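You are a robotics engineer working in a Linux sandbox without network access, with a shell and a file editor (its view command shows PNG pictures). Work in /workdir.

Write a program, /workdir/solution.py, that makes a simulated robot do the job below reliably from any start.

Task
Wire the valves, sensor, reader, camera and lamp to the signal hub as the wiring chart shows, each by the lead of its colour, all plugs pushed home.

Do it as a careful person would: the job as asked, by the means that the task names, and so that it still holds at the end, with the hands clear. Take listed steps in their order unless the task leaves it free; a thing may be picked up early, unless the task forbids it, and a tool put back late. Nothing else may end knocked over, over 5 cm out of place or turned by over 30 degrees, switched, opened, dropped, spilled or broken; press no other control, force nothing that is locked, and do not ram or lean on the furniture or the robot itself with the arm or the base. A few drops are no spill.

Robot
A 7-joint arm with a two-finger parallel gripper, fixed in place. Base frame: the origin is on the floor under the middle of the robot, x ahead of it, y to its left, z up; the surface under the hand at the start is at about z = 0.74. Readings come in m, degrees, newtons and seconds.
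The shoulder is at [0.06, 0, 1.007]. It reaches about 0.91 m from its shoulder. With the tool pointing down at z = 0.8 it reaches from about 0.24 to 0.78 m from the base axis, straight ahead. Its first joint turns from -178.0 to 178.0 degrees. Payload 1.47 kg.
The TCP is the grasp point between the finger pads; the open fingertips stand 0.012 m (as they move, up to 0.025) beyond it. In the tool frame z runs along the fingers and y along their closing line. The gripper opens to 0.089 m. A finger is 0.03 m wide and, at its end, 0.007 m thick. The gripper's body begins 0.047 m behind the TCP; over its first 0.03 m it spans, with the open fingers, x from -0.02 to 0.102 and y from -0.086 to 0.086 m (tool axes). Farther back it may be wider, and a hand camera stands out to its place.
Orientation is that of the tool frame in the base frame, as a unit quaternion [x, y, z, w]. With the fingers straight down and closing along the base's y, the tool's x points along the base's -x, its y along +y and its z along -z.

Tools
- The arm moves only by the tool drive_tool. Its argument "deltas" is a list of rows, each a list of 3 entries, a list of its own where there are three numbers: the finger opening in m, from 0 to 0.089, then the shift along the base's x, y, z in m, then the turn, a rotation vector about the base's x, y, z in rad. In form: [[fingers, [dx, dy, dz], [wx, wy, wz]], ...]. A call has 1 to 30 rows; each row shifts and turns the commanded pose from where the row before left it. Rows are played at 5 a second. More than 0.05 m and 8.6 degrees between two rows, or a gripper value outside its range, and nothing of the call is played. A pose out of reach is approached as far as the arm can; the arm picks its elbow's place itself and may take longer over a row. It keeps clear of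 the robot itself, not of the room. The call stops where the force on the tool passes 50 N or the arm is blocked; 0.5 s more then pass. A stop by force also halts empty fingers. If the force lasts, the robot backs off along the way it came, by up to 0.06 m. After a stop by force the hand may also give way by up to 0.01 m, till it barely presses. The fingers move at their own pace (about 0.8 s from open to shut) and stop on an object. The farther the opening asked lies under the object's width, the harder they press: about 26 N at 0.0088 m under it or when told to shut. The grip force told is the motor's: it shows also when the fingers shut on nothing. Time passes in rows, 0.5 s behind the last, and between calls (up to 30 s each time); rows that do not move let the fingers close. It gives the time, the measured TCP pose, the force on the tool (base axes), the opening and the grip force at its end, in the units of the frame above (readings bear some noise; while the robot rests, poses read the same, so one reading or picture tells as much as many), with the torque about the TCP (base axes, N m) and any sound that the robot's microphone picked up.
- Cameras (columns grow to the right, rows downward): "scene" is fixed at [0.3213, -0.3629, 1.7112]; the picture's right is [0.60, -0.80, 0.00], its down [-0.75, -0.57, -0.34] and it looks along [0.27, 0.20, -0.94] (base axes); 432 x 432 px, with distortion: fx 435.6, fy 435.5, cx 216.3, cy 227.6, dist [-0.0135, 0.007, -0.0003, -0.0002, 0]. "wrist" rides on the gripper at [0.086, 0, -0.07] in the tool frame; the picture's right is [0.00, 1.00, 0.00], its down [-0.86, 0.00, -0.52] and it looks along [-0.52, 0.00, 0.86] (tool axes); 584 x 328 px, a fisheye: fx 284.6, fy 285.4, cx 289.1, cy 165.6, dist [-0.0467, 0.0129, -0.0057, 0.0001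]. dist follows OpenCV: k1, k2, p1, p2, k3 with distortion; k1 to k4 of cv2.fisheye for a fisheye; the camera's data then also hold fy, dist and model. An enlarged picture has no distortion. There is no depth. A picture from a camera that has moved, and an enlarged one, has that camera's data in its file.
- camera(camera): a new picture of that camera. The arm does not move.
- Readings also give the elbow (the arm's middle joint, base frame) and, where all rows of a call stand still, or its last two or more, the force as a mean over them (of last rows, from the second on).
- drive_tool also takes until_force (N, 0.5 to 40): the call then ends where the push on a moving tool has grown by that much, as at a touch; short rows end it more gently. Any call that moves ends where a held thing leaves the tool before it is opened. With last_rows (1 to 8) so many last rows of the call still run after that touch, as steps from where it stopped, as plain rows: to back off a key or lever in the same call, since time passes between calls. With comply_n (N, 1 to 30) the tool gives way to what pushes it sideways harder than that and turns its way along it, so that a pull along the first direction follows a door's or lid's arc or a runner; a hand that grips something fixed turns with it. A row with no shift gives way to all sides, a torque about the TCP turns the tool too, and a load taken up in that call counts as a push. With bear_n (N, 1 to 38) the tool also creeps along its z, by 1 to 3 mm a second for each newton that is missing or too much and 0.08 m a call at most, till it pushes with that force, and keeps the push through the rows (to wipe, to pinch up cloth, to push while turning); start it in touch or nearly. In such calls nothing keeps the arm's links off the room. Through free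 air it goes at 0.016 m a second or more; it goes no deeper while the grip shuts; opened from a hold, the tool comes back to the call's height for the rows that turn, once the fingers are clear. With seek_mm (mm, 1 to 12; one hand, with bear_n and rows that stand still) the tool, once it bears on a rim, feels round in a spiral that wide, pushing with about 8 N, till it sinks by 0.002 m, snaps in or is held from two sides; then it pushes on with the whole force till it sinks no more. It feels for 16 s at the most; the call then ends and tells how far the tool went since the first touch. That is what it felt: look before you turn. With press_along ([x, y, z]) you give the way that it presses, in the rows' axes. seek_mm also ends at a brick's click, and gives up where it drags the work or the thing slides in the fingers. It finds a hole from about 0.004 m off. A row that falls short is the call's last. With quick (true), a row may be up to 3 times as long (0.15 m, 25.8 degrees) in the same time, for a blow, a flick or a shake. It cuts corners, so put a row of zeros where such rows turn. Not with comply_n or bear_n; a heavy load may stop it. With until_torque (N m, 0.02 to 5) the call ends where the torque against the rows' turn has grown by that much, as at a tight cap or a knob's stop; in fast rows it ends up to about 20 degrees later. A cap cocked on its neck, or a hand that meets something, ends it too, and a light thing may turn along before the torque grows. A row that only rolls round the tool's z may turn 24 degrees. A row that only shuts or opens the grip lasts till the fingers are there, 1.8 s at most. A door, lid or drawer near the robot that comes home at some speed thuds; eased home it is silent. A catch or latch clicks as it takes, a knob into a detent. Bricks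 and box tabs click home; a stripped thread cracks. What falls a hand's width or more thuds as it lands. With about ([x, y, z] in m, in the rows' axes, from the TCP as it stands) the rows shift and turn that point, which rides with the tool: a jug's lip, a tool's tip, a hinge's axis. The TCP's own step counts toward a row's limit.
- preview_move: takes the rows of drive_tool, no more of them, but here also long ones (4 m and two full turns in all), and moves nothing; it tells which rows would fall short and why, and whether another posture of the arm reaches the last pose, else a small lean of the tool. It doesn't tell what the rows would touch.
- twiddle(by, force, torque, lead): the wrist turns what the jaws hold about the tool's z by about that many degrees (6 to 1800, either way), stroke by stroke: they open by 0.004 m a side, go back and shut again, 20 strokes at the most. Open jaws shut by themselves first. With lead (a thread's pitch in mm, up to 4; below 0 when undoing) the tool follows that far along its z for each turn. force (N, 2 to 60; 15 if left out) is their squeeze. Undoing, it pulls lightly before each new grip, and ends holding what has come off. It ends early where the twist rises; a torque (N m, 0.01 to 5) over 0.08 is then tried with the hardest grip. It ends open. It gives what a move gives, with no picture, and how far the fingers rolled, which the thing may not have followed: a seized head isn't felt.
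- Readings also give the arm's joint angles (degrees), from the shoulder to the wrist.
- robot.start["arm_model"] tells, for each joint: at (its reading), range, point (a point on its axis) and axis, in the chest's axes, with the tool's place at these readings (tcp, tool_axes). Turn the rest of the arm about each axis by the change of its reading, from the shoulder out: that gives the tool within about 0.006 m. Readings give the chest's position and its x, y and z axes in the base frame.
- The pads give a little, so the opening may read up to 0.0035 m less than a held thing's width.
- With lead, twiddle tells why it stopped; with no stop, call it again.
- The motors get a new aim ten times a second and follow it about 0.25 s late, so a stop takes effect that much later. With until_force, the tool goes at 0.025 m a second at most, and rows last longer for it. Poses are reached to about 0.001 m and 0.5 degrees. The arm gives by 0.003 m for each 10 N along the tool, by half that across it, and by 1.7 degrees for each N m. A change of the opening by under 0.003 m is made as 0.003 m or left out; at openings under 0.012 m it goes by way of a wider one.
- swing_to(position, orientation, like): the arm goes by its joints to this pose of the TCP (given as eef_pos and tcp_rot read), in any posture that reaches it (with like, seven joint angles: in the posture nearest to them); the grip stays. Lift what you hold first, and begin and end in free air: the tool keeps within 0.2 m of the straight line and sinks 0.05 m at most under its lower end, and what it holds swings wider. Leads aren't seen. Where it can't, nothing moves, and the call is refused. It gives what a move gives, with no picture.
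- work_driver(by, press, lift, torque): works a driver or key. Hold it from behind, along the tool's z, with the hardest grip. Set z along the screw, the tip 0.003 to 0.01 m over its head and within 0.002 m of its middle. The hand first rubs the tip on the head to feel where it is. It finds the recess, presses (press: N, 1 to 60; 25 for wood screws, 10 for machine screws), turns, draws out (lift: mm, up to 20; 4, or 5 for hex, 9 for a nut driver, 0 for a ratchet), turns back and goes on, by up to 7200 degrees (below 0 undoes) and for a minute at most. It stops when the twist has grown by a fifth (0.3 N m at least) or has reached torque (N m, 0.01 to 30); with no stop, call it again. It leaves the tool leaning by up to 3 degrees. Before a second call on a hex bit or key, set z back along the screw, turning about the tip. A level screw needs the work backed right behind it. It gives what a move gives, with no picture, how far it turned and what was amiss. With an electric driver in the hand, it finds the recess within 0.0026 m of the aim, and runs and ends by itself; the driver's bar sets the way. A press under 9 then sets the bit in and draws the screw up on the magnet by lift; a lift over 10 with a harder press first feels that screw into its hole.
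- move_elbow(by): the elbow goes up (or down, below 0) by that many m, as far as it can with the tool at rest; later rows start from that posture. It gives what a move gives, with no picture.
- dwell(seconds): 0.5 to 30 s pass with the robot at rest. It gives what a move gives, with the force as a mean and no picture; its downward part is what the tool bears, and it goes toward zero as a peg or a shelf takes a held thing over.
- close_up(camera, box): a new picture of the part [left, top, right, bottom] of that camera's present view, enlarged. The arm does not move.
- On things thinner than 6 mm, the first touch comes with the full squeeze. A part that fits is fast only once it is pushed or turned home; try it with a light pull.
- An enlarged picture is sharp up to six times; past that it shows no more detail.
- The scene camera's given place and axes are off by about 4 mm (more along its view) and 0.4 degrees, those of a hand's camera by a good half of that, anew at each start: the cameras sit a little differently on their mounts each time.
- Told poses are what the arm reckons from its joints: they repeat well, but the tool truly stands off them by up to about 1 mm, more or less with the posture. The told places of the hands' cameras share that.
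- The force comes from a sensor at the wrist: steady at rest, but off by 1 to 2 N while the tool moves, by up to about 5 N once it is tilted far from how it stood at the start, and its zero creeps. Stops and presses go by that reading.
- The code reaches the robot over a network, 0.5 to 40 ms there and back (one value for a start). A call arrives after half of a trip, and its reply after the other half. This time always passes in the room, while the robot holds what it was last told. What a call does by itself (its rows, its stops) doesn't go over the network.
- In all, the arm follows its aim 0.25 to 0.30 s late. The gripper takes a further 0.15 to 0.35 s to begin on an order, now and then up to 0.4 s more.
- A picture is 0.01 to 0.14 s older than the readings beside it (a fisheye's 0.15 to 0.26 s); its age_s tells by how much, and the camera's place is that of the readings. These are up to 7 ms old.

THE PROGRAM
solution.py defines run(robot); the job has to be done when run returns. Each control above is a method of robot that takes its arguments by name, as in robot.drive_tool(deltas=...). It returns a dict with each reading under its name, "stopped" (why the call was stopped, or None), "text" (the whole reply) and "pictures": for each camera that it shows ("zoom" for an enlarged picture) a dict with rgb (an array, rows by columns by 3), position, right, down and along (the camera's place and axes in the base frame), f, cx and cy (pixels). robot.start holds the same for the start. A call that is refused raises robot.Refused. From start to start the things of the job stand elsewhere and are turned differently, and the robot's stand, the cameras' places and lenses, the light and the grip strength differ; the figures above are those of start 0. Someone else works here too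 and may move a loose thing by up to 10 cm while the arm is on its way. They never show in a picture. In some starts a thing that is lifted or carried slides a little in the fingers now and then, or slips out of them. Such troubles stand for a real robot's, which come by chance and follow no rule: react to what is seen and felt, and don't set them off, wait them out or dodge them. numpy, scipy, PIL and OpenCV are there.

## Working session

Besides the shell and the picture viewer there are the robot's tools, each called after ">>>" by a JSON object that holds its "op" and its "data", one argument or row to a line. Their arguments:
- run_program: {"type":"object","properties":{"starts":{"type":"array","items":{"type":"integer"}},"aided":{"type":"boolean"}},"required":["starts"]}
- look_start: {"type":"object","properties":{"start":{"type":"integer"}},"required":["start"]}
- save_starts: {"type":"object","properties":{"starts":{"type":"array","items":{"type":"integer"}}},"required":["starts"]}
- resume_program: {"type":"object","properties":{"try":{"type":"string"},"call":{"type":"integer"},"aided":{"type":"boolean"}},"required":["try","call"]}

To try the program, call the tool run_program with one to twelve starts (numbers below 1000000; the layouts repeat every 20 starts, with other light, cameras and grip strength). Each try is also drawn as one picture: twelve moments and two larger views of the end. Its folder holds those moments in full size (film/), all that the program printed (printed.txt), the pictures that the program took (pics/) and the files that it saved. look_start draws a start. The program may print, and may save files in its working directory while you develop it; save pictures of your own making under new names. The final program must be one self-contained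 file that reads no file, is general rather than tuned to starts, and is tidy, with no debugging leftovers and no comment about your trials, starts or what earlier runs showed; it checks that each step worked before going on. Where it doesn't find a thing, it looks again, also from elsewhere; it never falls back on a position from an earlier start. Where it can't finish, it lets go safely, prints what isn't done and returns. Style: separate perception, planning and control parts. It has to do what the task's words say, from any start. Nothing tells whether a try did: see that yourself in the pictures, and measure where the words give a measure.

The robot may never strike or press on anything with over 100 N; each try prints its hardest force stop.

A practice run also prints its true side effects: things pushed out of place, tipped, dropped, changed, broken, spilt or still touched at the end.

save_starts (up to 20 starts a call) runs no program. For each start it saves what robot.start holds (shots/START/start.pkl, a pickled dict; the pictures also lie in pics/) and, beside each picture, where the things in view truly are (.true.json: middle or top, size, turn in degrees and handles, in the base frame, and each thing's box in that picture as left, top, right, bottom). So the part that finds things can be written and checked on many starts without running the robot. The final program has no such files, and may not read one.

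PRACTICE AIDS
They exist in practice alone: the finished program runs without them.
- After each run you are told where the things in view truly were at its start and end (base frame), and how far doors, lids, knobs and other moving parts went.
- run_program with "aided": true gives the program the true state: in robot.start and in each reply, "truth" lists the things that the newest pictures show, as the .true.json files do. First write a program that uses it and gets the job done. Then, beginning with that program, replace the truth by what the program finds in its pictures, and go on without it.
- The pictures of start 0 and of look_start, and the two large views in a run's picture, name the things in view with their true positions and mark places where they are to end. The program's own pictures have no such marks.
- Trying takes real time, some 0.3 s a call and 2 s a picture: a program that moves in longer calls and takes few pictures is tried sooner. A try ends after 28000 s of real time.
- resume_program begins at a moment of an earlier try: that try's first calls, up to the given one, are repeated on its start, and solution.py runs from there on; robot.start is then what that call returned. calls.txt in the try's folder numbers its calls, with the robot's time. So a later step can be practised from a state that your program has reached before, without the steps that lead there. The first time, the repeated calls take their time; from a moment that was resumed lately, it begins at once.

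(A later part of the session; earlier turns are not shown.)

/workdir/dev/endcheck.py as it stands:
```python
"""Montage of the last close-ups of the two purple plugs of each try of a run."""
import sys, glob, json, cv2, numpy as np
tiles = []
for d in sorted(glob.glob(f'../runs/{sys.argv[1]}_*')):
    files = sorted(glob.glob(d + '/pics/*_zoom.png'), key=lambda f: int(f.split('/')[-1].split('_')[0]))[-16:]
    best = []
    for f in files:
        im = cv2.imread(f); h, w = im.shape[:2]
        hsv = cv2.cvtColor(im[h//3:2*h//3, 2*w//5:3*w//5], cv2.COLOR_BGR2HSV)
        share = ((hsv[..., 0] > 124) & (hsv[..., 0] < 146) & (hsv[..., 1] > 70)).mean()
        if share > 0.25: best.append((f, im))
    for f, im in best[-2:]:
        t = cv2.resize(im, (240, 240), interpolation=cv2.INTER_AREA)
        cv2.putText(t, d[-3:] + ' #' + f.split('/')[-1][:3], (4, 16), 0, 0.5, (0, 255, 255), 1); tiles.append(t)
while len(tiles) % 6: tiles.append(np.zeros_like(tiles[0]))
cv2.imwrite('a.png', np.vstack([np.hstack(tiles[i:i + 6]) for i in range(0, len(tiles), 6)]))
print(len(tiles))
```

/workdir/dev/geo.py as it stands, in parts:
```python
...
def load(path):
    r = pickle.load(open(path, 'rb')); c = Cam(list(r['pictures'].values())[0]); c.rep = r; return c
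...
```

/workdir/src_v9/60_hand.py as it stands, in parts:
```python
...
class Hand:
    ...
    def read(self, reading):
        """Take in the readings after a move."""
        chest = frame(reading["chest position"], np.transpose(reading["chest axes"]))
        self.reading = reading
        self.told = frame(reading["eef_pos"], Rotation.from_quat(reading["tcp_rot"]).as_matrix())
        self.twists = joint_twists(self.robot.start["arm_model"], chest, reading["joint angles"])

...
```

View /workdir/dev/a.png

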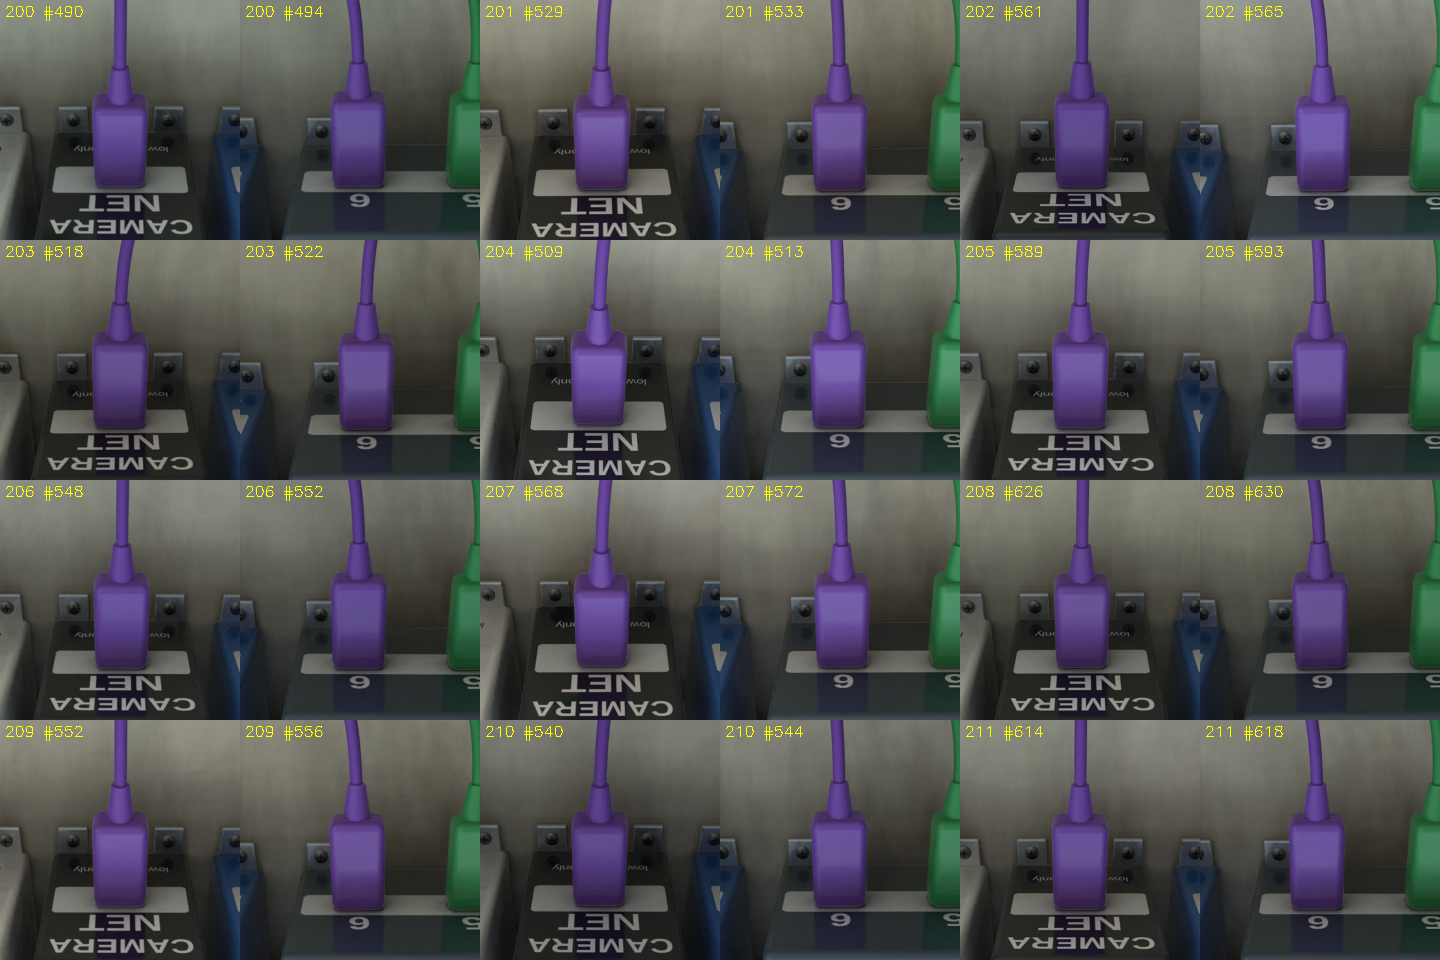

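>>> {"op": "run_program", "data": {
  "starts": [212,213,214,215,216,217,218,219,333,471,588,607]
}}

```text
start 212: the program ran to its end; ended at 900 s after 493 calls; force stops 0; side effects: none; picture: runs/030_start212/film.png
truly, at the start (base frame, m): red lead middle [0.49, 0.039, 0.743]; red plug middle [0.601, 0.079, 0.747], turned -83.0 degrees; red plug middle [0.608, 0.027, 0.747], turned -83.0 degrees; blue lead middle [0.541, 0.18, 0.743]; blue plug middle [0.658, 0.194, 0.747], turned -96.0 degrees; blue plug middle [0.653, 0.142, 0.747], turned -96.0 degrees; yellow lead middle [0.543, -0.043, 0.743]; yellow plug middle [0.659, -0.009, 0.747], turned -86.0 degrees; yellow plug middle [0.662, -0.061, 0.747], turned -86.0 degrees; black lead middle [0.527, -0.135, 0.743]; black plug middle [0.641, -0.104, 0.747], turned -87.0 degrees; black plug middle [0.644, -0.156, 0.747], turned -87.0 degrees; green lead middle [0.45, -0.296, 0.744]; green plug middle [0.558, -0.26, 0.748], turned -87.0 degrees; green plug middle [0.573, -0.311, 0.747], turned -88.0 degrees; purple lead middle [0.538, -0.267, 0.743]
truly, at the end (base frame, m): red lead middle [0.596, 0.083, 0.762]; red plug middle [0.693, 0.202, 0.78], turned -90.0 degrees; red plug middle [0.693, -0.035, 0.78], turned -90.0 degrees; blue lead middle [0.584, 0.081, 0.762]; blue plug middle [0.693, 0.158, 0.78], turned -90.0 degrees; blue plug middle [0.693, 0.005, 0.78], turned -90.0 degrees; yellow lead middle [0.585, 0.005, 0.76]; yellow plug middle [0.695, 0.083, 0.78], turned -90.0 degrees; yellow plug middle [0.695, -0.075, 0.78], turned -90.0 degrees; black lead middle [0.583, -0.189, 0.761]; black plug middle [0.693, -0.115, 0.78], turned -90.0 degrees; black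 plug middle [0.693, -0.264, 0.78], turned -91.0 degrees; green lead middle [0.597, -0.276, 0.767]; green plug middle [0.693, -0.155, 0.78], turned -90.0 degrees; green plug middle [0.693, -0.401, 0.78], turned -90.0 degrees; purple lead middle [0.583, -0.262, 0.76]
All plugs are home.

start 213: the program ran to its end; ended at 855 s after 441 calls; force stops 0; side effects: none; picture: runs/030_start213/film.png
truly, at the start (base frame, m): red lead middle [0.456, 0.155, 0.743]; red plug middle [0.571, 0.184, 0.748], turned -90.0 degrees; red plug middle [0.572, 0.131, 0.747], turned -90.0 degrees; blue lead middle [0.549, 0.168, 0.744]; blue plug middle [0.635, 0.25, 0.747], turned -58.0 degrees; blue plug middle [0.661, 0.205, 0.747], turned -58.0 degrees; yellow lead middle [0.531, 0.084, 0.743]; yellow plug middle [0.654, 0.097, 0.747], turned -105.0 degrees; yellow plug middle [0.64, 0.046, 0.747], turned -105.0 degrees; black lead middle [0.487, -0.007, 0.743]; black plug middle [0.606, -0.01, 0.747], turned -104.0 degrees; black plug middle [0.593, -0.06, 0.747], turned -104.0 degrees; green lead middle [0.504, -0.26, 0.743]; green plug middle [0.622, -0.263, 0.747], turned -104.0 degrees; green plug middle [0.61, -0.313, 0.747], turned -104.0 degrees; purple lead middle [0.487, -0.149, 0.743]
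truly, at the end (base frame, m): red lead middle [0.596, 0.183, 0.764]; red plug middle [0.693, 0.302, 0.78], turned -89.0 degrees; red plug middle [0.693, 0.065, 0.78], turned -90.0 degrees; blue lead middle [0.584, 0.18, 0.761]; blue plug middle [0.693, 0.258, 0.78], turned -90.0 degrees; blue plug middle [0.693, 0.105, 0.78], turned -90.0 degrees; yellow lead middle [0.586, 0.096, 0.76]; yellow plug middle [0.695, 0.183, 0.78], turned -90.0 degrees; yellow plug middle [0.695, 0.025, 0.78], turned -90.0 degrees; black lead middle [0.583, -0.092, 0.761]; black plug middle [0.693, -0.015, 0.78], turned -89.0 degrees; black plug middle [0.693, -0.164, 0.78], turned -91.0 degrees; green lead middle [0.598, -0.172, 0.764]; green plug middle [0.693, -0.055, 0.78], turned -90.0 degrees; green plug middle [0.693, -0.301, 0.78], turned -91.0 degrees; purple lead middle [0.584, -0.174, 0.761]
All plugs are home.

start 214: the program ran to its end; ended at 1074 s after 559 calls; force stops 0; side effects: none; picture: runs/030_start214/film.png
truly, at the start (base frame, m): red lead middle [0.457, 0.094, 0.743]; red plug middle [0.571, 0.125, 0.747], turned -87.0 degrees; red plug middle [0.574, 0.073, 0.747], turned -87.0 degrees; blue lead middle [0.497, 0.203, 0.743]; blue plug middle [0.594, 0.272, 0.747], turned -67.0 degrees; blue plug middle [0.614, 0.224, 0.747], turned -67.0 degrees; yellow lead middle [0.534, 0.033, 0.743]; yellow plug middle [0.651, 0.067, 0.747], turned -88.0 degrees; yellow plug middle [0.652, 0.015, 0.747], turned -88.0 degrees; black lead middle [0.502, -0.112, 0.743]; black plug middle [0.616, -0.081, 0.747], turned -87.0 degrees; black plug middle [0.619, -0.133, 0.747], turned -87.0 degrees; green lead middle [0.468, -0.277, 0.743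]; green plug middle [0.585, -0.282, 0.747], turned -103.0 degrees; green plug middle [0.575, -0.327, 0.747], turned -111.0 degrees; purple lead middle [0.548, -0.203, 0.743]
truly, at the end (base frame, m): red lead middle [0.597, 0.133, 0.762]; red plug middle [0.693, 0.252, 0.78], turned -90.0 degrees; red plug middle [0.693, 0.015, 0.78], turned -90.0 degrees; blue lead middle [0.584, 0.131, 0.762]; blue plug middle [0.693, 0.208, 0.78], turned -90.0 degrees; blue plug middle [0.693, 0.055, 0.78], turned -90.0 degrees; yellow lead middle [0.585, 0.053, 0.76]; yellow plug middle [0.695, 0.133, 0.78], turned -90.0 degrees; yellow plug middle [0.695, -0.025, 0.78], turned -90.0 degrees; black lead middle [0.584, -0.14, 0.761]; black plug middle [0.693, -0.065, 0.78], turned -90.0 degrees; black plug middle [0.693, -0.215, 0.78], turned -91.0 degrees; green lead middle [0.597, -0.225, 0.766]; green plug middle [0.693, -0.105, 0.78], turned -90.0 degrees; green plug middle [0.693, -0.351, 0.78], turned -90.0 degrees; purple lead middle [0.583, -0.214, 0.76]
All plugs are home.

start 215: the program ran to its end; ended at 876 s after 493 calls; force stops 0; side effects: none; picture: runs/030_start215/film.png
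truly, at the start (base frame, m): red lead middle [0.549, -0.045, 0.744]; red plug middle [0.636, 0.038, 0.747], turned -61.0 degrees; red plug middle [0.66, -0.009, 0.747], turned -57.0 degrees; blue lead middle [0.484, 0.141, 0.743]; blue plug middle [0.598, 0.174, 0.747], turned -87.0 degrees; blue plug middle [0.601, 0.122, 0.747], turned -87.0 degrees; yellow lead middle [0.529, -0.072, 0.745]; yellow plug middle [0.653, -0.057, 0.748], turned -93.0 degrees; yellow plug middle [0.639, -0.113, 0.747], turned -93.0 degrees; black lead middle [0.502, -0.142, 0.743]; black plug middle [0.619, -0.156, 0.747], turned -110.0 degrees; black plug middle [0.602, -0.205, 0.747], turned -110.0 degrees; green lead middle [0.48, -0.387, 0.743]; green plug middle [0.598, -0.384, 0.747], turned -101.0 degrees; green plug middle [0.588, -0.435, 0.747], turned -101.0 degrees; purple lead middle [0.477, -0.303, 0.743]
truly, at the end (base frame, m): red lead middle [0.598, 0.028, 0.762]; red plug middle [0.693, 0.152, 0.78], turned -89.0 degrees; red plug middle [0.693, -0.084, 0.78], turned -91.0 degrees; blue lead middle [0.584, 0.029, 0.762]; blue plug middle [0.693, 0.108, 0.78], turned -90.0 degrees; blue plug middle [0.693, -0.045, 0.78], turned -90.0 degrees; yellow lead middle [0.603, -0.052, 0.761]; yellow plug middle [0.695, 0.033, 0.78], turned -90.0 degrees; yellow plug middle [0.696, -0.125, 0.78], turned -90.0 degrees; black lead middle [0.584, -0.24, 0.761]; black plug middle [0.693, -0.165, 0.78], turned -90.0 degrees; black plug middle [0.693, -0.315, 0.78], turned -90.0 degrees; green lead middle [0.597, -0.327, 0.766]; green plug middle [0.693, -0.205, 0.78], turned -89.0 degrees; green plug middle [0.693, -0.451, 0.78], turned -90.0 degrees; purple lead middle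 [0.583, -0.313, 0.76]
All plugs are home.

start 216: the program ran to its end; ended at 856 s after 473 calls; force stops 0; side effects: none; picture: runs/030_start216/film.png
truly, at the start (base frame, m): red lead middle [0.518, 0.048, 0.743]; red plug middle [0.637, 0.031, 0.747], turned -115.0 degrees; red plug middle [0.615, -0.016, 0.747], turned -115.0 degrees; blue lead middle [0.436, 0.141, 0.743]; blue plug middle [0.553, 0.126, 0.747], turned -110.0 degrees; blue plug middle [0.536, 0.077, 0.747], turned -110.0 degrees; yellow lead middle [0.544, -0.096, 0.743]; yellow plug middle [0.662, -0.072, 0.747], turned -91.0 degrees; yellow plug middle [0.662, -0.124, 0.747], turned -91.0 degrees; black lead middle [0.525, -0.222, 0.743]; black plug middle [0.63, -0.168, 0.747], turned -74.0 degrees; black plug middle [0.644, -0.218, 0.747], turned -74.0 degrees; green lead middle [0.459, -0.476, 0.743]; green plug middle [0.539, -0.389, 0.747], turned -55.0 degrees; green plug middle [0.569, -0.431, 0.747], turned -55.0 degrees; purple lead middle [0.476, -0.302, 0.743]
truly, at the end (base frame, m): red lead middle [0.597, 0.031, 0.763]; red plug middle [0.693, 0.152, 0.78], turned -90.0 degrees; red plug middle [0.693, -0.085, 0.78], turned -91.0 degrees; blue lead middle [0.584, 0.031, 0.762]; blue plug middle [0.693, 0.108, 0.781], turned -90.0 degrees; blue plug middle [0.693, -0.045, 0.78], turned -90.0 degrees; yellow lead middle [0.585, -0.045, 0.76]; yellow plug middle [0.695, 0.033, 0.78], turned -90.0 degrees; yellow plug middle [0.695, -0.125, 0.78], turned -90.0 degrees; black lead middle [0.584, -0.24, 0.761]; black plug middle [0.693, -0.165, 0.781], turned -90.0 degrees; black plug middle [0.693, -0.315, 0.78], turned -91.0 degrees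; green lead middle [0.597, -0.326, 0.766]; green plug middle [0.693, -0.205, 0.78], turned -90.0 degrees; green plug middle [0.693, -0.451, 0.78], turned -90.0 degrees; purple lead middle [0.585, -0.312, 0.756]
All plugs are home.

start 217: the program ran to its end; ended at 1014 s after 552 calls; force stops 0; side effects: none; picture: runs/030_start217/film.png
truly, at the start (base frame, m): red lead middle [0.519, 0.089, 0.743]; red plug middle [0.635, 0.113, 0.747], turned -91.0 degrees; red plug middle [0.634, 0.061, 0.747], turned -91.0 degrees; blue lead middle [0.535, 0.18, 0.743]; blue plug middle [0.639, 0.235, 0.747], turned -75.0 degrees; blue plug middle [0.653, 0.185, 0.747], turned -75.0 degrees; yellow lead middle [0.507, 0.002, 0.743]; yellow plug middle [0.627, 0.012, 0.747], turned -98.0 degrees; yellow plug middle [0.62, -0.04, 0.747], turned -98.0 degrees; black lead middle [0.513, -0.11, 0.743]; black plug middle [0.632, -0.103, 0.747], turned -100.0 degrees; black plug middle [0.623, -0.154, 0.747], turned -100.0 degrees; green lead middle [0.536, -0.379, 0.743]; green plug middle [0.653, -0.357, 0.747], turned -92.0 degrees; green plug middle [0.651, -0.409, 0.747], turned -92.0 degrees; purple lead middle [0.527, -0.201, 0.743]
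truly, at the end (base frame, m): red lead middle [0.596, 0.084, 0.763]; red plug middle [0.693, 0.202, 0.78], turned -90.0 degrees; red plug middle [0.693, -0.035, 0.78], turned -91.0 degrees; blue lead middle [0.584, 0.081, 0.763]; blue plug middle [0.693, 0.158, 0.781], turned -90.0 degrees; blue plug middle [0.693, 0.005, 0.781], turned -90.0 degrees; yellow lead middle [0.585, 0.005, 0.76]; yellow plug middle [0.695, 0.083, 0.78], turned -90.0 degrees; yellow plug middle [0.695, -0.075, 0.78], turned -90.0 degrees; black lead middle [0.583, -0.189, 0.761]; black plug middle [0.693, -0.115, 0.78], turned -89.0 degrees; black plug middle [0.693, -0.264, 0.78], turned -91.0 degrees; green lead middle [0.598, -0.272, 0.764]; green plug middle [0.693, -0.155, 0.78], turned -89.0 degrees; green plug middle [0.693, -0.401, 0.78], turned -91.0 degrees; purple lead middle [0.584, -0.272, 0.761]
Setback: the green plug does not show home in the green lead's device.
Setback: the green plug does not sit well in the fingers.
All plugs are home.

start 218: the program ran to its end; ended at 849 s after 471 calls; force stops 0; side effects: none; picture: runs/030_start218/film.png
truly, at the start (base frame, m): red lead middle [0.495, 0.013, 0.743]; red plug middle [0.608, 0.048, 0.747], turned -86.0 degrees; red plug middle [0.612, -0.004, 0.747], turned -86.0 degrees; blue lead middle [0.533, 0.122, 0.743]; blue plug middle [0.649, 0.143, 0.747], turned -92.0 degrees; blue plug middle [0.647, 0.091, 0.747], turned -92.0 degrees; yellow lead middle [0.512, -0.06, 0.743]; yellow plug middle [0.631, -0.041, 0.747], turned -93.0 degrees; yellow plug middle [0.628, -0.092, 0.747], turned -93.0 degrees; black lead middle [0.497, -0.166, 0.743]; black plug middle [0.615, -0.165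, 0.747], turned -102.0 degrees; black plug middle [0.604, -0.215, 0.747], turned -102.0 degrees; green lead middle [0.493, -0.458, 0.743]; green plug middle [0.588, -0.387, 0.747], turned -66.0 degrees; green plug middle [0.609, -0.435, 0.747], turned -66.0 degrees; purple lead middle [0.514, -0.311, 0.743]
truly, at the end (base frame, m): red lead middle [0.596, 0.033, 0.763]; red plug middle [0.693, 0.152, 0.78], turned -90.0 degrees; red plug middle [0.693, -0.084, 0.78], turned -91.0 degrees; blue lead middle [0.584, 0.031, 0.762]; blue plug middle [0.693, 0.108, 0.78], turned -90.0 degrees; blue plug middle [0.693, -0.045, 0.78], turned -90.0 degrees; yellow lead middle [0.585, -0.045, 0.76]; yellow plug middle [0.695, 0.033, 0.78], turned -90.0 degrees; yellow plug middle [0.695, -0.125, 0.78], turned -90.0 degrees; black lead middle [0.584, -0.24, 0.761]; black plug middle [0.693, -0.165, 0.78], turned -90.0 degrees; black plug middle [0.693, -0.315, 0.78], turned -91.0 degrees; green lead middle [0.597, -0.326, 0.766]; green plug middle [0.693, -0.205, 0.78], turned -90.0 degrees; green plug middle [0.693, -0.451, 0.78], turned -90.0 degrees; purple lead middle [0.583, -0.312, 0.76]
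All plugs are home.

start 219: the program ran to its end; ended at 1036 s after 528 calls; force stops 0; side effects: none; picture: runs/030_start219/film.png
truly, at the start (base frame, m): red lead middle [0.536, 0.189, 0.743]; red plug middle [0.656, 0.197, 0.747], turned -106.0 degrees; red plug middle [0.642, 0.147, 0.747], turned -106.0 degrees; blue lead middle [0.427, 0.244, 0.743]; blue plug middle [0.539, 0.284, 0.747], turned -83.0 degrees; blue plug middle [0.545, 0.232, 0.747], turned -83.0 degrees; yellow lead middle [0.525, 0.034, 0.743]; yellow plug middle [0.633, 0.088, 0.747], turned -75.0 degrees; yellow plug middle [0.646, 0.038, 0.747], turned -79.0 degrees; black lead middle [0.515, -0.019, 0.745]; black plug middle [0.634, -0.02, 0.747], turned -102.0 degrees; black plug middle [0.621, -0.07, 0.747], turned -101.0 degrees; green lead middle [0.484, -0.262, 0.743]; green plug middle [0.599, -0.232, 0.747], turned -88.0 degrees; green plug middle [0.601, -0.284, 0.747], turned -88.0 degrees; purple lead middle [0.513, -0.154, 0.743]
truly, at the end (base frame, m): red lead middle [0.597, 0.181, 0.763]; red plug middle [0.693, 0.302, 0.78], turned -90.0 degrees; red plug middle [0.693, 0.066, 0.78], turned -91.0 degrees; blue lead middle [0.584, 0.179, 0.762]; blue plug middle [0.693, 0.258, 0.78], turned -90.0 degrees; blue plug middle [0.693, 0.105, 0.78], turned -90.0 degrees; yellow lead middle [0.585, 0.104, 0.76]; yellow plug middle [0.695, 0.183, 0.78], turned -90.0 degrees; yellow plug middle [0.695, 0.025, 0.78], turned -90.0 degrees; black lead middle [0.583, -0.09, 0.762]; black plug middle [0.693, -0.015, 0.781], turned -90.0 degrees; black plug middle [0.693, -0.165, 0.78], turned -91.0 degrees; green lead middle [0.597, -0.176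, 0.767]; green plug middle [0.693, -0.055, 0.78], turned -90.0 degrees; green plug middle [0.693, -0.301, 0.781], turned -90.0 degrees; purple lead middle [0.583, -0.161, 0.76]
All plugs are home.

start 333: the program ran to its end; ended at 885 s after 448 calls; force stops 0; side effects: none; picture: runs/030_start333/film.png
truly, at the start (base frame, m): red lead middle [0.456, 0.155, 0.743]; red plug middle [0.571, 0.184, 0.748], turned -90.0 degrees; red plug middle [0.572, 0.131, 0.747], turned -90.0 degrees; blue lead middle [0.549, 0.168, 0.744]; blue plug middle [0.635, 0.25, 0.747], turned -58.0 degrees; blue plug middle [0.661, 0.205, 0.747], turned -58.0 degrees; yellow lead middle [0.531, 0.084, 0.743]; yellow plug middle [0.654, 0.097, 0.747], turned -105.0 degrees; yellow plug middle [0.64, 0.046, 0.747], turned -105.0 degrees; black lead middle [0.487, -0.007, 0.743]; black plug middle [0.606, -0.01, 0.747], turned -104.0 degrees; black plug middle [0.593, -0.06, 0.747], turned -104.0 degrees; green lead middle [0.504, -0.26, 0.743]; green plug middle [0.622, -0.263, 0.747], turned -104.0 degrees; green plug middle [0.61, -0.313, 0.747], turned -104.0 degrees; purple lead middle [0.487, -0.149, 0.743]
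truly, at the end (base frame, m): red lead middle [0.597, 0.183, 0.761]; red plug middle [0.693, 0.302, 0.78], turned -90.0 degrees; red plug middle [0.693, 0.065, 0.78], turned -90.0 degrees; blue lead middle [0.584, 0.181, 0.76]; blue plug middle [0.693, 0.258, 0.78], turned -89.0 degrees; blue plug middle [0.693, 0.105, 0.78], turned -90.0 degrees; yellow lead middle [0.59, 0.097, 0.756]; yellow plug middle [0.695, 0.184, 0.78], turned -91.0 degrees; yellow plug middle [0.695, 0.025, 0.78], turned -90.0 degrees; black lead middle [0.584, -0.092, 0.761]; black plug middle [0.693, -0.015, 0.78], turned -90.0 degrees; black plug middle [0.693, -0.165, 0.78], turned -90.0 degrees; green lead middle [0.598, -0.172, 0.765]; green plug middle [0.693, -0.055, 0.781], turned -90.0 degrees; green plug middle [0.693, -0.3, 0.78], turned -91.0 degrees; purple lead middle [0.584, -0.174, 0.762]
All plugs are home.

start 471: the program ran to its end; ended at 1098 s after 561 calls; force stops 0; side effects: none; picture: runs/030_start471/film.png
truly, at the start (base frame, m): red lead middle [0.544, 0.142, 0.745]; red plug middle [0.656, 0.174, 0.747], turned -85.0 degrees; red plug middle [0.661, 0.123, 0.747], turned -86.0 degrees; blue lead middle [0.493, 0.208, 0.744]; blue plug middle [0.575, 0.298, 0.747], turned -54.0 degrees; blue plug middle [0.596, 0.257, 0.747], turned -52.0 degrees; yellow lead middle [0.5, 0.052, 0.743]; yellow plug middle [0.616, 0.085, 0.747], turned -87.0 degrees; yellow plug middle [0.619, 0.033, 0.747], turned -87.0 degrees; black lead middle [0.485, -0.047, 0.743]; black plug middle [0.598, -0.011, 0.747], turned -85.0 degrees; black plug middle [0.602, -0.063, 0.747], turned -85.0 degrees; green lead middle [0.498, -0.264, 0.743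]; green plug middle [0.613, -0.235, 0.747], turned -89.0 degrees; green plug middle [0.614, -0.287, 0.747], turned -89.0 degrees; purple lead middle [0.538, -0.177, 0.743]
truly, at the end (base frame, m): red lead middle [0.596, 0.184, 0.762]; red plug middle [0.693, 0.302, 0.78], turned -89.0 degrees; red plug middle [0.693, 0.065, 0.78], turned -91.0 degrees; blue lead middle [0.603, 0.175, 0.769]; blue plug middle [0.693, 0.105, 0.78], turned -90.0 degrees; blue plug middle [0.693, 0.258, 0.78], turned -90.0 degrees; yellow lead middle [0.585, 0.102, 0.76]; yellow plug middle [0.695, 0.183, 0.78], turned -90.0 degrees; yellow plug middle [0.695, 0.025, 0.78], turned -90.0 degrees; black lead middle [0.584, -0.093, 0.761]; black plug middle [0.693, -0.015, 0.78], turned -90.0 degrees; black plug middle [0.693, -0.165, 0.78], turned -90.0 degrees; green lead middle [0.598, -0.172, 0.764]; green plug middle [0.693, -0.055, 0.78], turned -90.0 degrees; green plug middle [0.693, -0.301, 0.78], turned -91.0 degrees; purple lead middle [0.584, -0.174, 0.762]
All plugs are home.

start 588: the program ran to its end; ended at 1077 s after 555 calls; force stops 0; side effects: none; picture: runs/030_start588/film.png
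truly, at the start (base frame, m): red lead middle [0.48, 0.129, 0.744]; red plug middle [0.595, 0.102, 0.748], turned -114.0 degrees; red plug middle [0.583, 0.083, 0.747], turned -101.0 degrees; blue lead middle [0.502, 0.167, 0.744]; blue plug middle [0.599, 0.234, 0.747], turned -72.0 degrees; blue plug middle [0.62, 0.186, 0.747], turned -69.0 degrees; yellow lead middle [0.493, -0.015, 0.743]; yellow plug middle [0.601, 0.039, 0.747], turned -76.0 degrees; yellow plug middle [0.613, -0.011, 0.747], turned -76.0 degrees; black lead middle [0.52, -0.102, 0.743]; black plug middle [0.635, -0.073, 0.747], turned -89.0 degrees; black plug middle [0.636, -0.125, 0.747], turned -89.0 degrees; green lead middle [0.53, -0.298, 0.743]; green plug middle [0.645, -0.277, 0.747], turned -88.0 degrees; green plug middle [0.646, -0.328, 0.747], turned -94.0 degrees; purple lead middle [0.536, -0.201, 0.743]
truly, at the end (base frame, m): red lead middle [0.615, 0.114, 0.764]; red plug middle [0.693, 0.252, 0.78], turned -89.0 degrees; red plug middle [0.693, 0.015, 0.78], turned -90.0 degrees; blue lead middle [0.598, 0.131, 0.768]; blue plug middle [0.693, 0.208, 0.781], turned -90.0 degrees; blue plug middle [0.693, 0.056, 0.78], turned -91.0 degrees; yellow lead middle [0.585, 0.055, 0.758]; yellow plug middle [0.695, 0.133, 0.78], turned -90.0 degrees; yellow plug middle [0.695, -0.025, 0.78], turned -90.0 degrees; black lead middle [0.584, -0.142, 0.761]; black plug middle [0.693, -0.065, 0.78], turned -89.0 degrees; black plug middle [0.693, -0.215, 0.78], turned -91.0 degrees; green lead middle [0.598, -0.222, 0.764]; green plug middle [0.693, -0.105, 0.78], turned -90.0 degrees; green plug middle [0.693, -0.351, 0.78], turned -90.0 degrees; purple lead middle [0.584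, -0.224, 0.761]
All plugs are home.

start 607: the program ran to its end; ended at 1020 s after 541 calls; force stops 0; side effects: none; picture: runs/030_start607/film.png
truly, at the start (base frame, m): red lead middle [0.48, 0.033, 0.744]; red plug middle [0.598, 0.018, 0.747], turned -107.0 degrees; red plug middle [0.579, -0.029, 0.747], turned -110.0 degrees; blue lead middle [0.5, 0.084, 0.744]; blue plug middle [0.596, 0.14, 0.747], turned -77.0 degrees; blue plug middle [0.626, 0.093, 0.747], turned -78.0 degrees; yellow lead middle [0.543, -0.129, 0.743]; yellow plug middle [0.656, -0.087, 0.747], turned -82.0 degrees; yellow plug middle [0.664, -0.139, 0.747], turned -82.0 degrees; black lead middle [0.525, -0.208, 0.743]; black plug middle [0.639, -0.177, 0.747], turned -87.0 degrees; black plug middle [0.641, -0.229, 0.747], turned -87.0 degrees; green lead middle [0.543, -0.367, 0.744]; green plug middle [0.657, -0.394, 0.747], turned -112.0 degrees; green plug middle [0.638, -0.44, 0.747], turned -117.0 degrees; purple lead middle [0.538, -0.305, 0.744]
truly, at the end (base frame, m): red lead middle [0.614, 0.015, 0.765]; red plug middle [0.693, 0.152, 0.78], turned -89.0 degrees; red plug middle [0.693, -0.085, 0.78], turned -90.0 degrees; blue lead middle [0.598, 0.034, 0.769]; blue plug middle [0.693, 0.108, 0.78], turned -90.0 degrees; blue plug middle [0.693, -0.044, 0.78], turned -91.0 degrees; yellow lead middle [0.585, -0.045, 0.758]; yellow plug middle [0.695, 0.033, 0.78], turned -90.0 degrees; yellow plug middle [0.695, -0.125, 0.78], turned -90.0 degrees; black lead middle [0.584, -0.24, 0.76]; black plug middle [0.693, -0.165, 0.78], turned -90.0 degrees; black plug middle [0.693, -0.315, 0.78], turned -91.0 degrees; green lead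 middle [0.598, -0.326, 0.764]; green plug middle [0.693, -0.205, 0.78], turned -90.0 degrees; green plug middle [0.693, -0.451, 0.781], turned -90.0 degrees; purple lead middle [0.583, -0.312, 0.761]
All plugs are home.
```

```bash
cd /workdir/dev && cat > heldpics.py <<'E'
"""Montage of the close-ups taken with a plug in the fingers (camera low, near the rail)."""
import sys, glob, json, cv2, numpy as np
d = sys.argv[1]; tiles = []
for f in sorted(glob.glob(f'../runs/{d}/pics/*_zoom.json'), key=lambda f: int(f.split('/')[-1].split('_')[0])):
    j = json.load(open(f)); p = j.get('position')
    if p and p[2] < 0.86:
        t = cv2.resize(cv2.imread(f[:-4] + 'png'), (280, 280), interpolation=cv2.INTER_AREA)
        cv2.putText(t, '#' + f.split('/')[-1][:3], (4, 16), 0, 0.5, (0, 255, 255), 1); tiles.append(t)
while len(tiles) % 5: tiles.append(np.zeros_like(tiles[0]))
cv2.imwrite('a.png', np.vstack([np.hstack(tiles[i:i + 5]) for i in range(0, len(tiles), 5)]))
print(len(tiles))
E
python heldpics.py 029_start208
```

```text
15
```

View /workdir/dev/a.png

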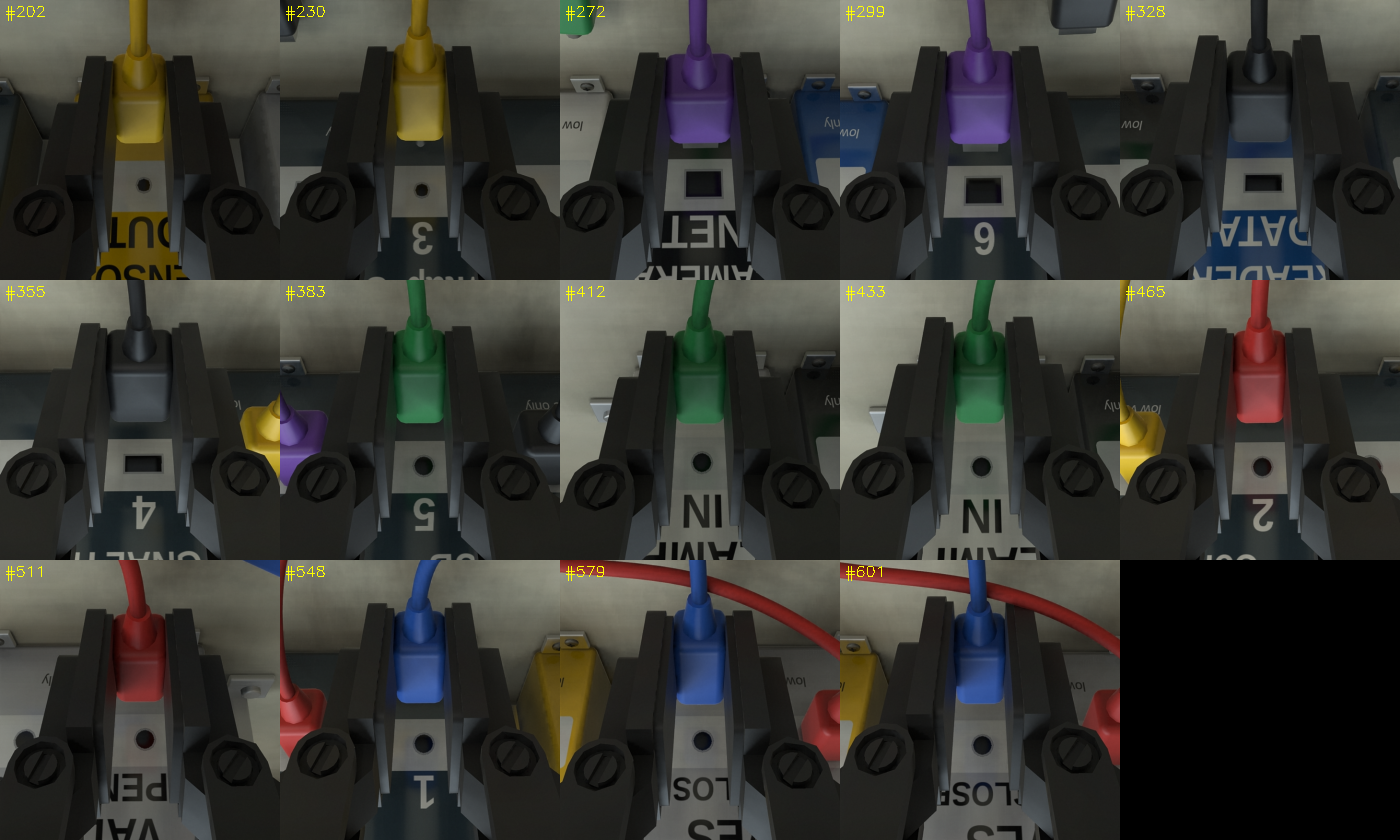

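```bash
cd /workdir/dev && python endcheck.py 030 && cp a.png purple030.png && python - <<'E'
import glob, json, cv2, numpy as np
tiles=[]
for f in sorted(glob.glob('../runs/030_start217/pics/*_zoom.json'), key=lambda f: int(f.split('/')[-1].split('_')[0])):
    j=json.load(open(f)); p=j['position']; im=cv2.imread(f[:-4]+'png'); h,w=im.shape[:2]
    hsv=cv2.cvtColor(im[h//4:3*h//4,2*w//5:3*w//5],cv2.COLOR_BGR2HSV)
    g=((hsv[...,0]>55)&(hsv[...,0]<85)&(hsv[...,1]>70)).mean()
    if p[1]<-0.33 and g>0.03:
        t=cv2.resize(im,(280,280),interpolation=cv2.INTER_AREA); cv2.putText(t,'#'+f.split('/')[-1][:3],(4,16),0,0.5,(0,255,255),1); tiles.append(t)
while len(tiles)%5: tiles.append(np.zeros_like(tiles[0]))
cv2.imwrite('b.png',np.vstack([np.hstack(tiles[i:i+5]) for i in range(0,len(tiles),5)])); print(len(tiles))
E
```

```text
24
15
```

View /workdir/dev/purple030.png

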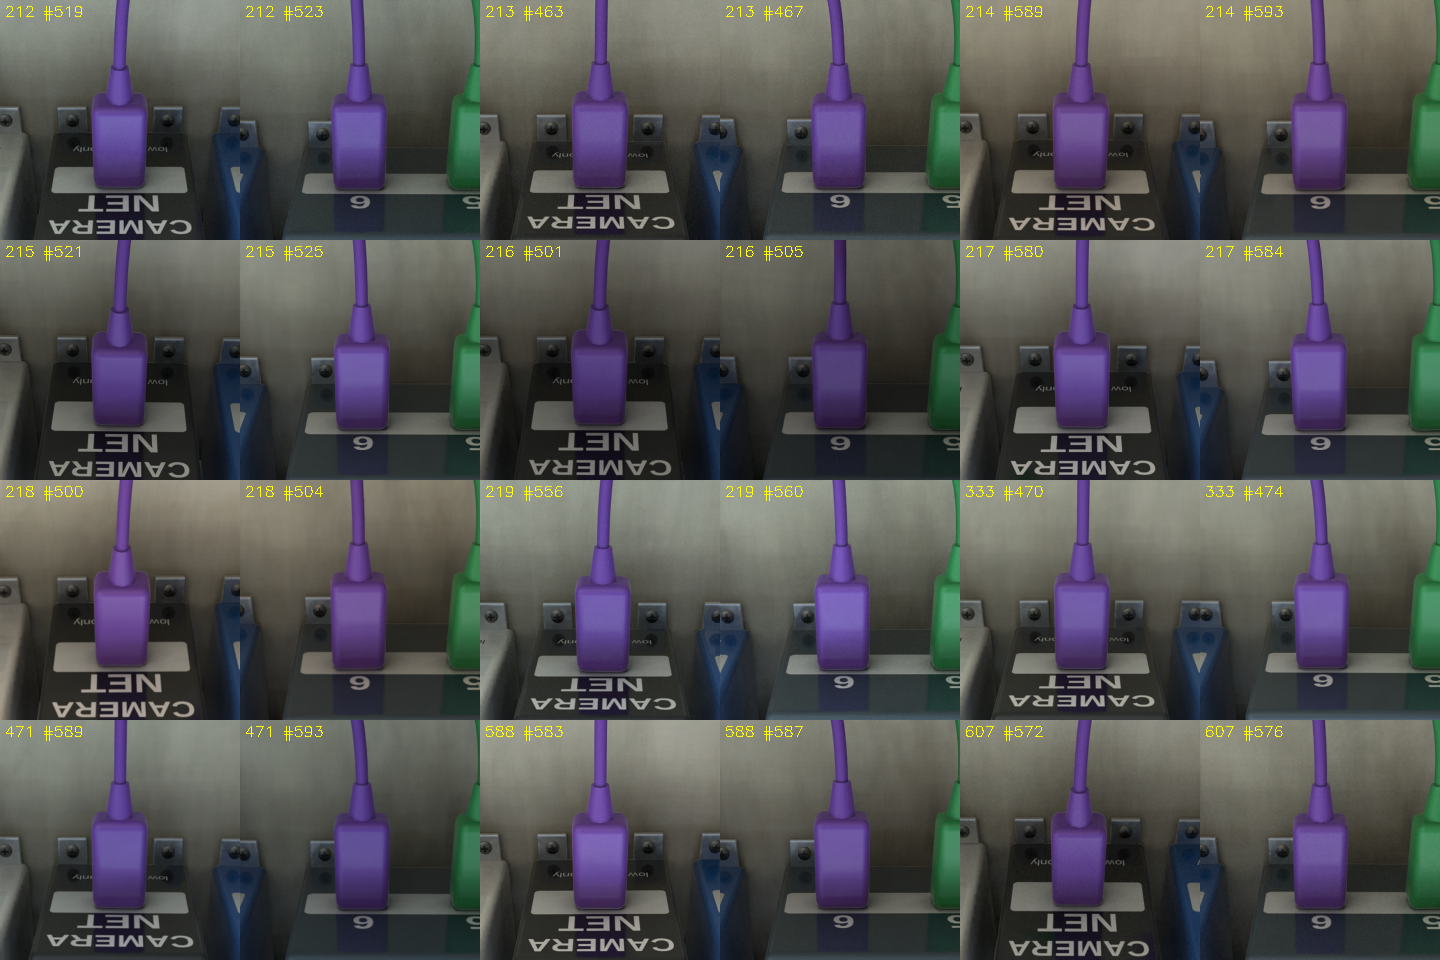

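View /workdir/dev/b.png

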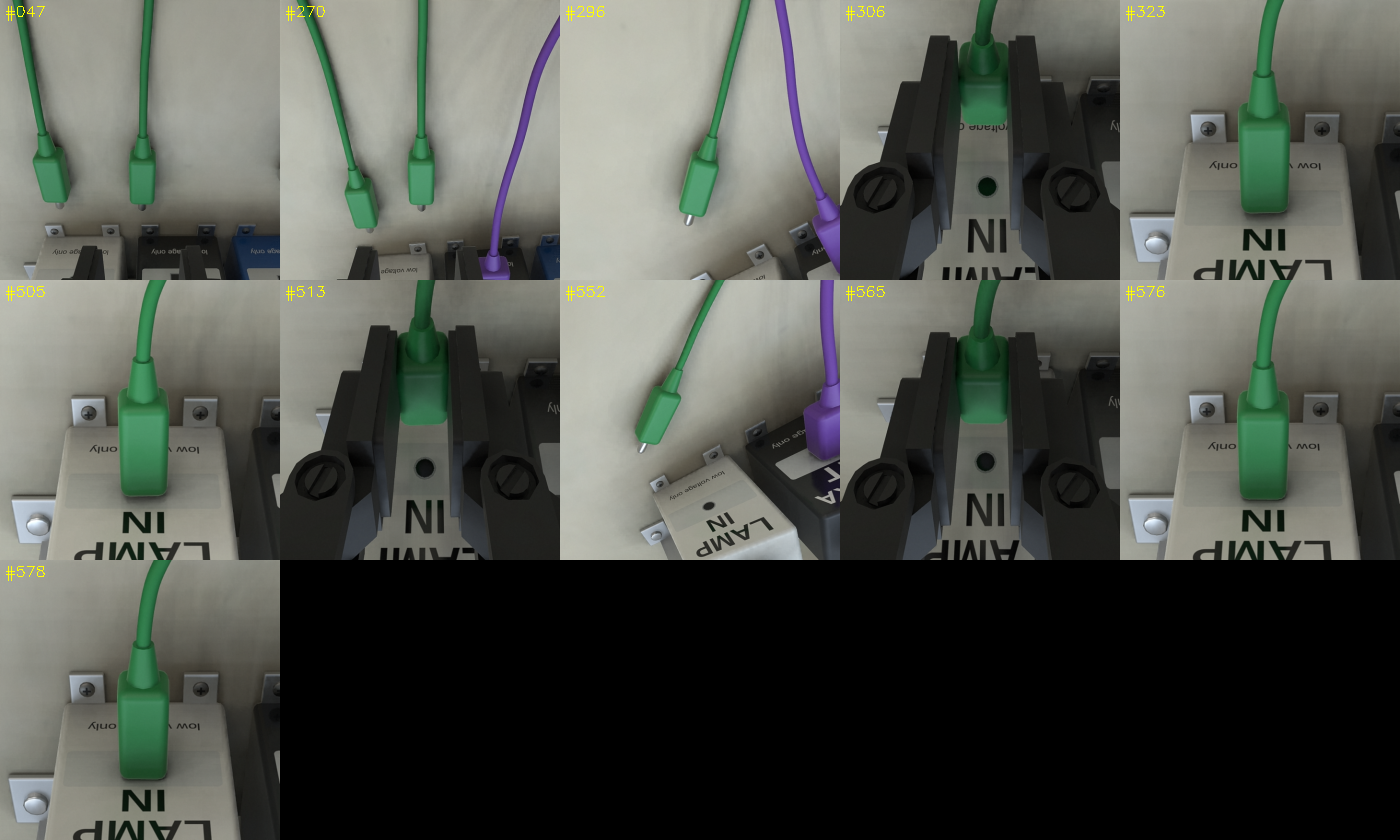

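```bash
cd /workdir/runs && python - <<'E'
import glob,re,numpy as np,collections
held=[];seat=[]
for f in sorted(glob.glob('02[158]_*/printed.txt')):
    t=open(f).read().split('\n'); last_open=None
    for i,l in enumerate(t):
        m=re.search(r' o(\d+\.\d) j\[',l)
        if m: last_open=float(m.group(1))
        m=re.search(r'fit_held_plug\[pic(\d+), \((.*?)\), (\w+), (\w+)\] = \[\((.*?)\), ([\d.]+)\]',l)
        if m: held.append((float(m.group(6)),f[:12],m.group(1),m.group(3),last_open,m.group(2),m.group(5)))
        m=re.search(r'fit_seated_plug\[pic(\d+), \(([-\d.]+),([-\d.]+),([-\d.]+).*?\), (\w+)\] = \[\(([-\d.]+),([-\d.]+),([-\d.]+).*?\), ([\d.]+)\]',l)
        if m: seat.append((float(m.group(2))-float(m.group(6)),f[:12],m.group(1),m.group(5),float(m.group(3)),float(m.group(4)),float(m.group(9))))
held.sort()
print(len(held), np.percentile([h[0] for h in held],[0,1,5,25,50,75]))
for h in held[:14]: print(h)
for c in ('red','blue','green','yellow','black','purple'):
    o=[h[4] for h in held if h[3]==c]; print(c,min(o),max(o))
seat.sort(reverse=True)
print(len(seat), np.percentile([s[0] for s in seat],[0,1,5,25,50,75,95,99,100]))
for s in seat[:12]+seat[-8:]: print(s)
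print(np.percentile([s[6] for s in seat],[0,1,5,50]))
E
```

```text
437 [0.4249   0.456516 0.4912   0.5621   0.6318   0.7319  ]
(0.4249, '028_start187', '474', 'green', 15.1, '680.4,-204.6,770.2 y0.3 p-0.0 r-0.0', '680.3,-203.6,770.2 y0.3 p-2.3 r-0.0')
(0.4386, '028_start185', '183', 'yellow', 14.7, '672.8,134.0,771.4 y0.0 p-0.1 r-0.0', '672.6,134.2,771.6 y-0.1 p-1.0 r-0.0')
(0.448, '021_start133', '240', 'red', 15.1, '678.6,302.1,772.5 y0.3 p-0.1 r-0.1', '678.6,301.5,773.1 y0.4 p-3.1 r-0.0')
(0.4506, '021_start122', '365', 'red', 14.9, '677.8,115.1,771.3 y0.1 p-0.1 r0.1', '678.2,115.2,772.1 y0.1 p-1.1 r0.1')
(0.4554, '028_start194', '325', 'green', 15.1, '677.7,-348.9,771.1 y0.1 p0.1 r-0.0', '677.6,-347.8,771.3 y0.0 p-3.4 r-0.0')
(0.4585, '021_start128', '357', 'green', 15.2, '680.8,-350.5,770.1 y0.2 p-0.0 r0.2', '680.4,-350.7,769.3 y0.3 p-2.6 r0.2')
(0.459, '025_start158', '446', 'blue', 15.2, '680.0,108.0,771.8 y-0.2 p-0.1 r-0.0', '679.7,108.0,772.2 y-0.3 p-3.6 r0.0')
(0.4608, '028_start191', '525', 'blue', 15.3, '680.3,258.7,771.4 y-0.1 p-0.1 r0.2', '680.8,259.2,771.5 y-0.2 p-0.1 r0.2')
(0.4661, '021_start107', '172', 'yellow', 15.3, '674.7,30.9,771.7 y-0.3 p-0.1 r-0.1', '675.0,29.4,772.2 y-0.4 p-0.4 r-0.1')
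(0.4702, '028_start183', '378', 'red', 15.1, '677.7,251.8,770.9 y0.0 p0.3 r0.1', '677.8,251.9,771.2 y0.0 p0.1 r0.2')
(0.473, '028_start193', '278', 'red', 15.1, '679.3,303.3,770.9 y-0.0 p0.1 r0.1', '679.9,303.6,772.1 y-0.1 p-0.7 r0.1')
(0.4731, '028_start199', '169', 'yellow', 14.8, '674.0,183.3,770.8 y0.3 p-0.3 r-0.2', '674.0,183.4,771.0 y0.2 p-0.6 r-0.2')
(0.4741, '028_start187', '531', 'green', 15.1, '680.8,-450.2,770.3 y0.4 p-0.0 r0.3', '680.3,-449.5,769.4 y0.3 p-2.3 r0.3')
(0.4756, '028_start187', '492', 'green', 14.7, '680.0,-203.7,769.7 y0.2 p0.1 r0.1', '680.2,-203.8,768.5 y0.2 p-2.7 r0.1')
red 14.7 15.3
blue 14.7 15.3
green 14.7 15.4
yellow 14.7 15.3
black 18.7 19.3
purple 18.7 19.3
881 [-2.8 -1.  -0.9 -0.4 -0.1  0.1  0.3  0.5  1.4]
(1.3999999999999773, '025_start153', '729', 'blue', 260.1, 781.1, 0.004)
(1.3999999999999773, '025_start153', '671', 'blue', 260.1, 780.1, 0.0044)
(0.6000000000000227, '025_start156', '453', 'purple', -244.4, 779.7, 0.9638)
(0.6000000000000227, '025_start153', '717', 'yellow', 26.7, 779.8, 0.8506)
(0.6000000000000227, '021_start128', '199', 'yellow', -24.7, 777.3, 0.9355)
(0.5, '028_start191', '642', 'yellow', 25.5, 780.5, 0.8693)
(0.5, '025_start143', '476', 'purple', -281.5, 780.5, 0.9786)
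(0.5, '021_start128', '521', 'yellow', -24.7, 779.1, 0.8462)
(0.5, '021_start125', '508', 'purple', -281.7, 778.8, 0.975)
(0.5, '021_start107', '541', 'purple', -246.4, 779.8, 0.9786)
(0.40000000000009095, '028_start196', '457', 'purple', -246.4, 782.5, 0.9473)
(0.40000000000009095, '028_start191', '632', 'purple', -232.4, 779.8, 0.961)
(-1.1000000000000227, '028_start193', '405', 'black', -14.4, 781.6, 0.8765)
(-1.1000000000000227, '025_start149', '259', 'black', -265.7, 781.1, 0.8735)
(-1.1000000000000227, '025_start144', '209', 'black', -315.2, 781.9, 0.9341)
(-1.1000000000000227, '025_start141', '298', 'black', -115.5, 782.6, 0.8727)
(-1.2000000000000455, '025_start157', '176', 'black', -263.4, 782.9, 0.8328)
(-2.0, '025_start141', '410', 'red', 201.1, 783.3, 0.9602)
(-2.6000000000000227, '025_start150', '419', 'red', 202.1, 779.0, 0.8581)
(-2.7999999999999545, '025_start141', '494', 'red', 201.1, 780.5, 0.8882)
[0.      0.75256 0.8182  0.9222 ]
```

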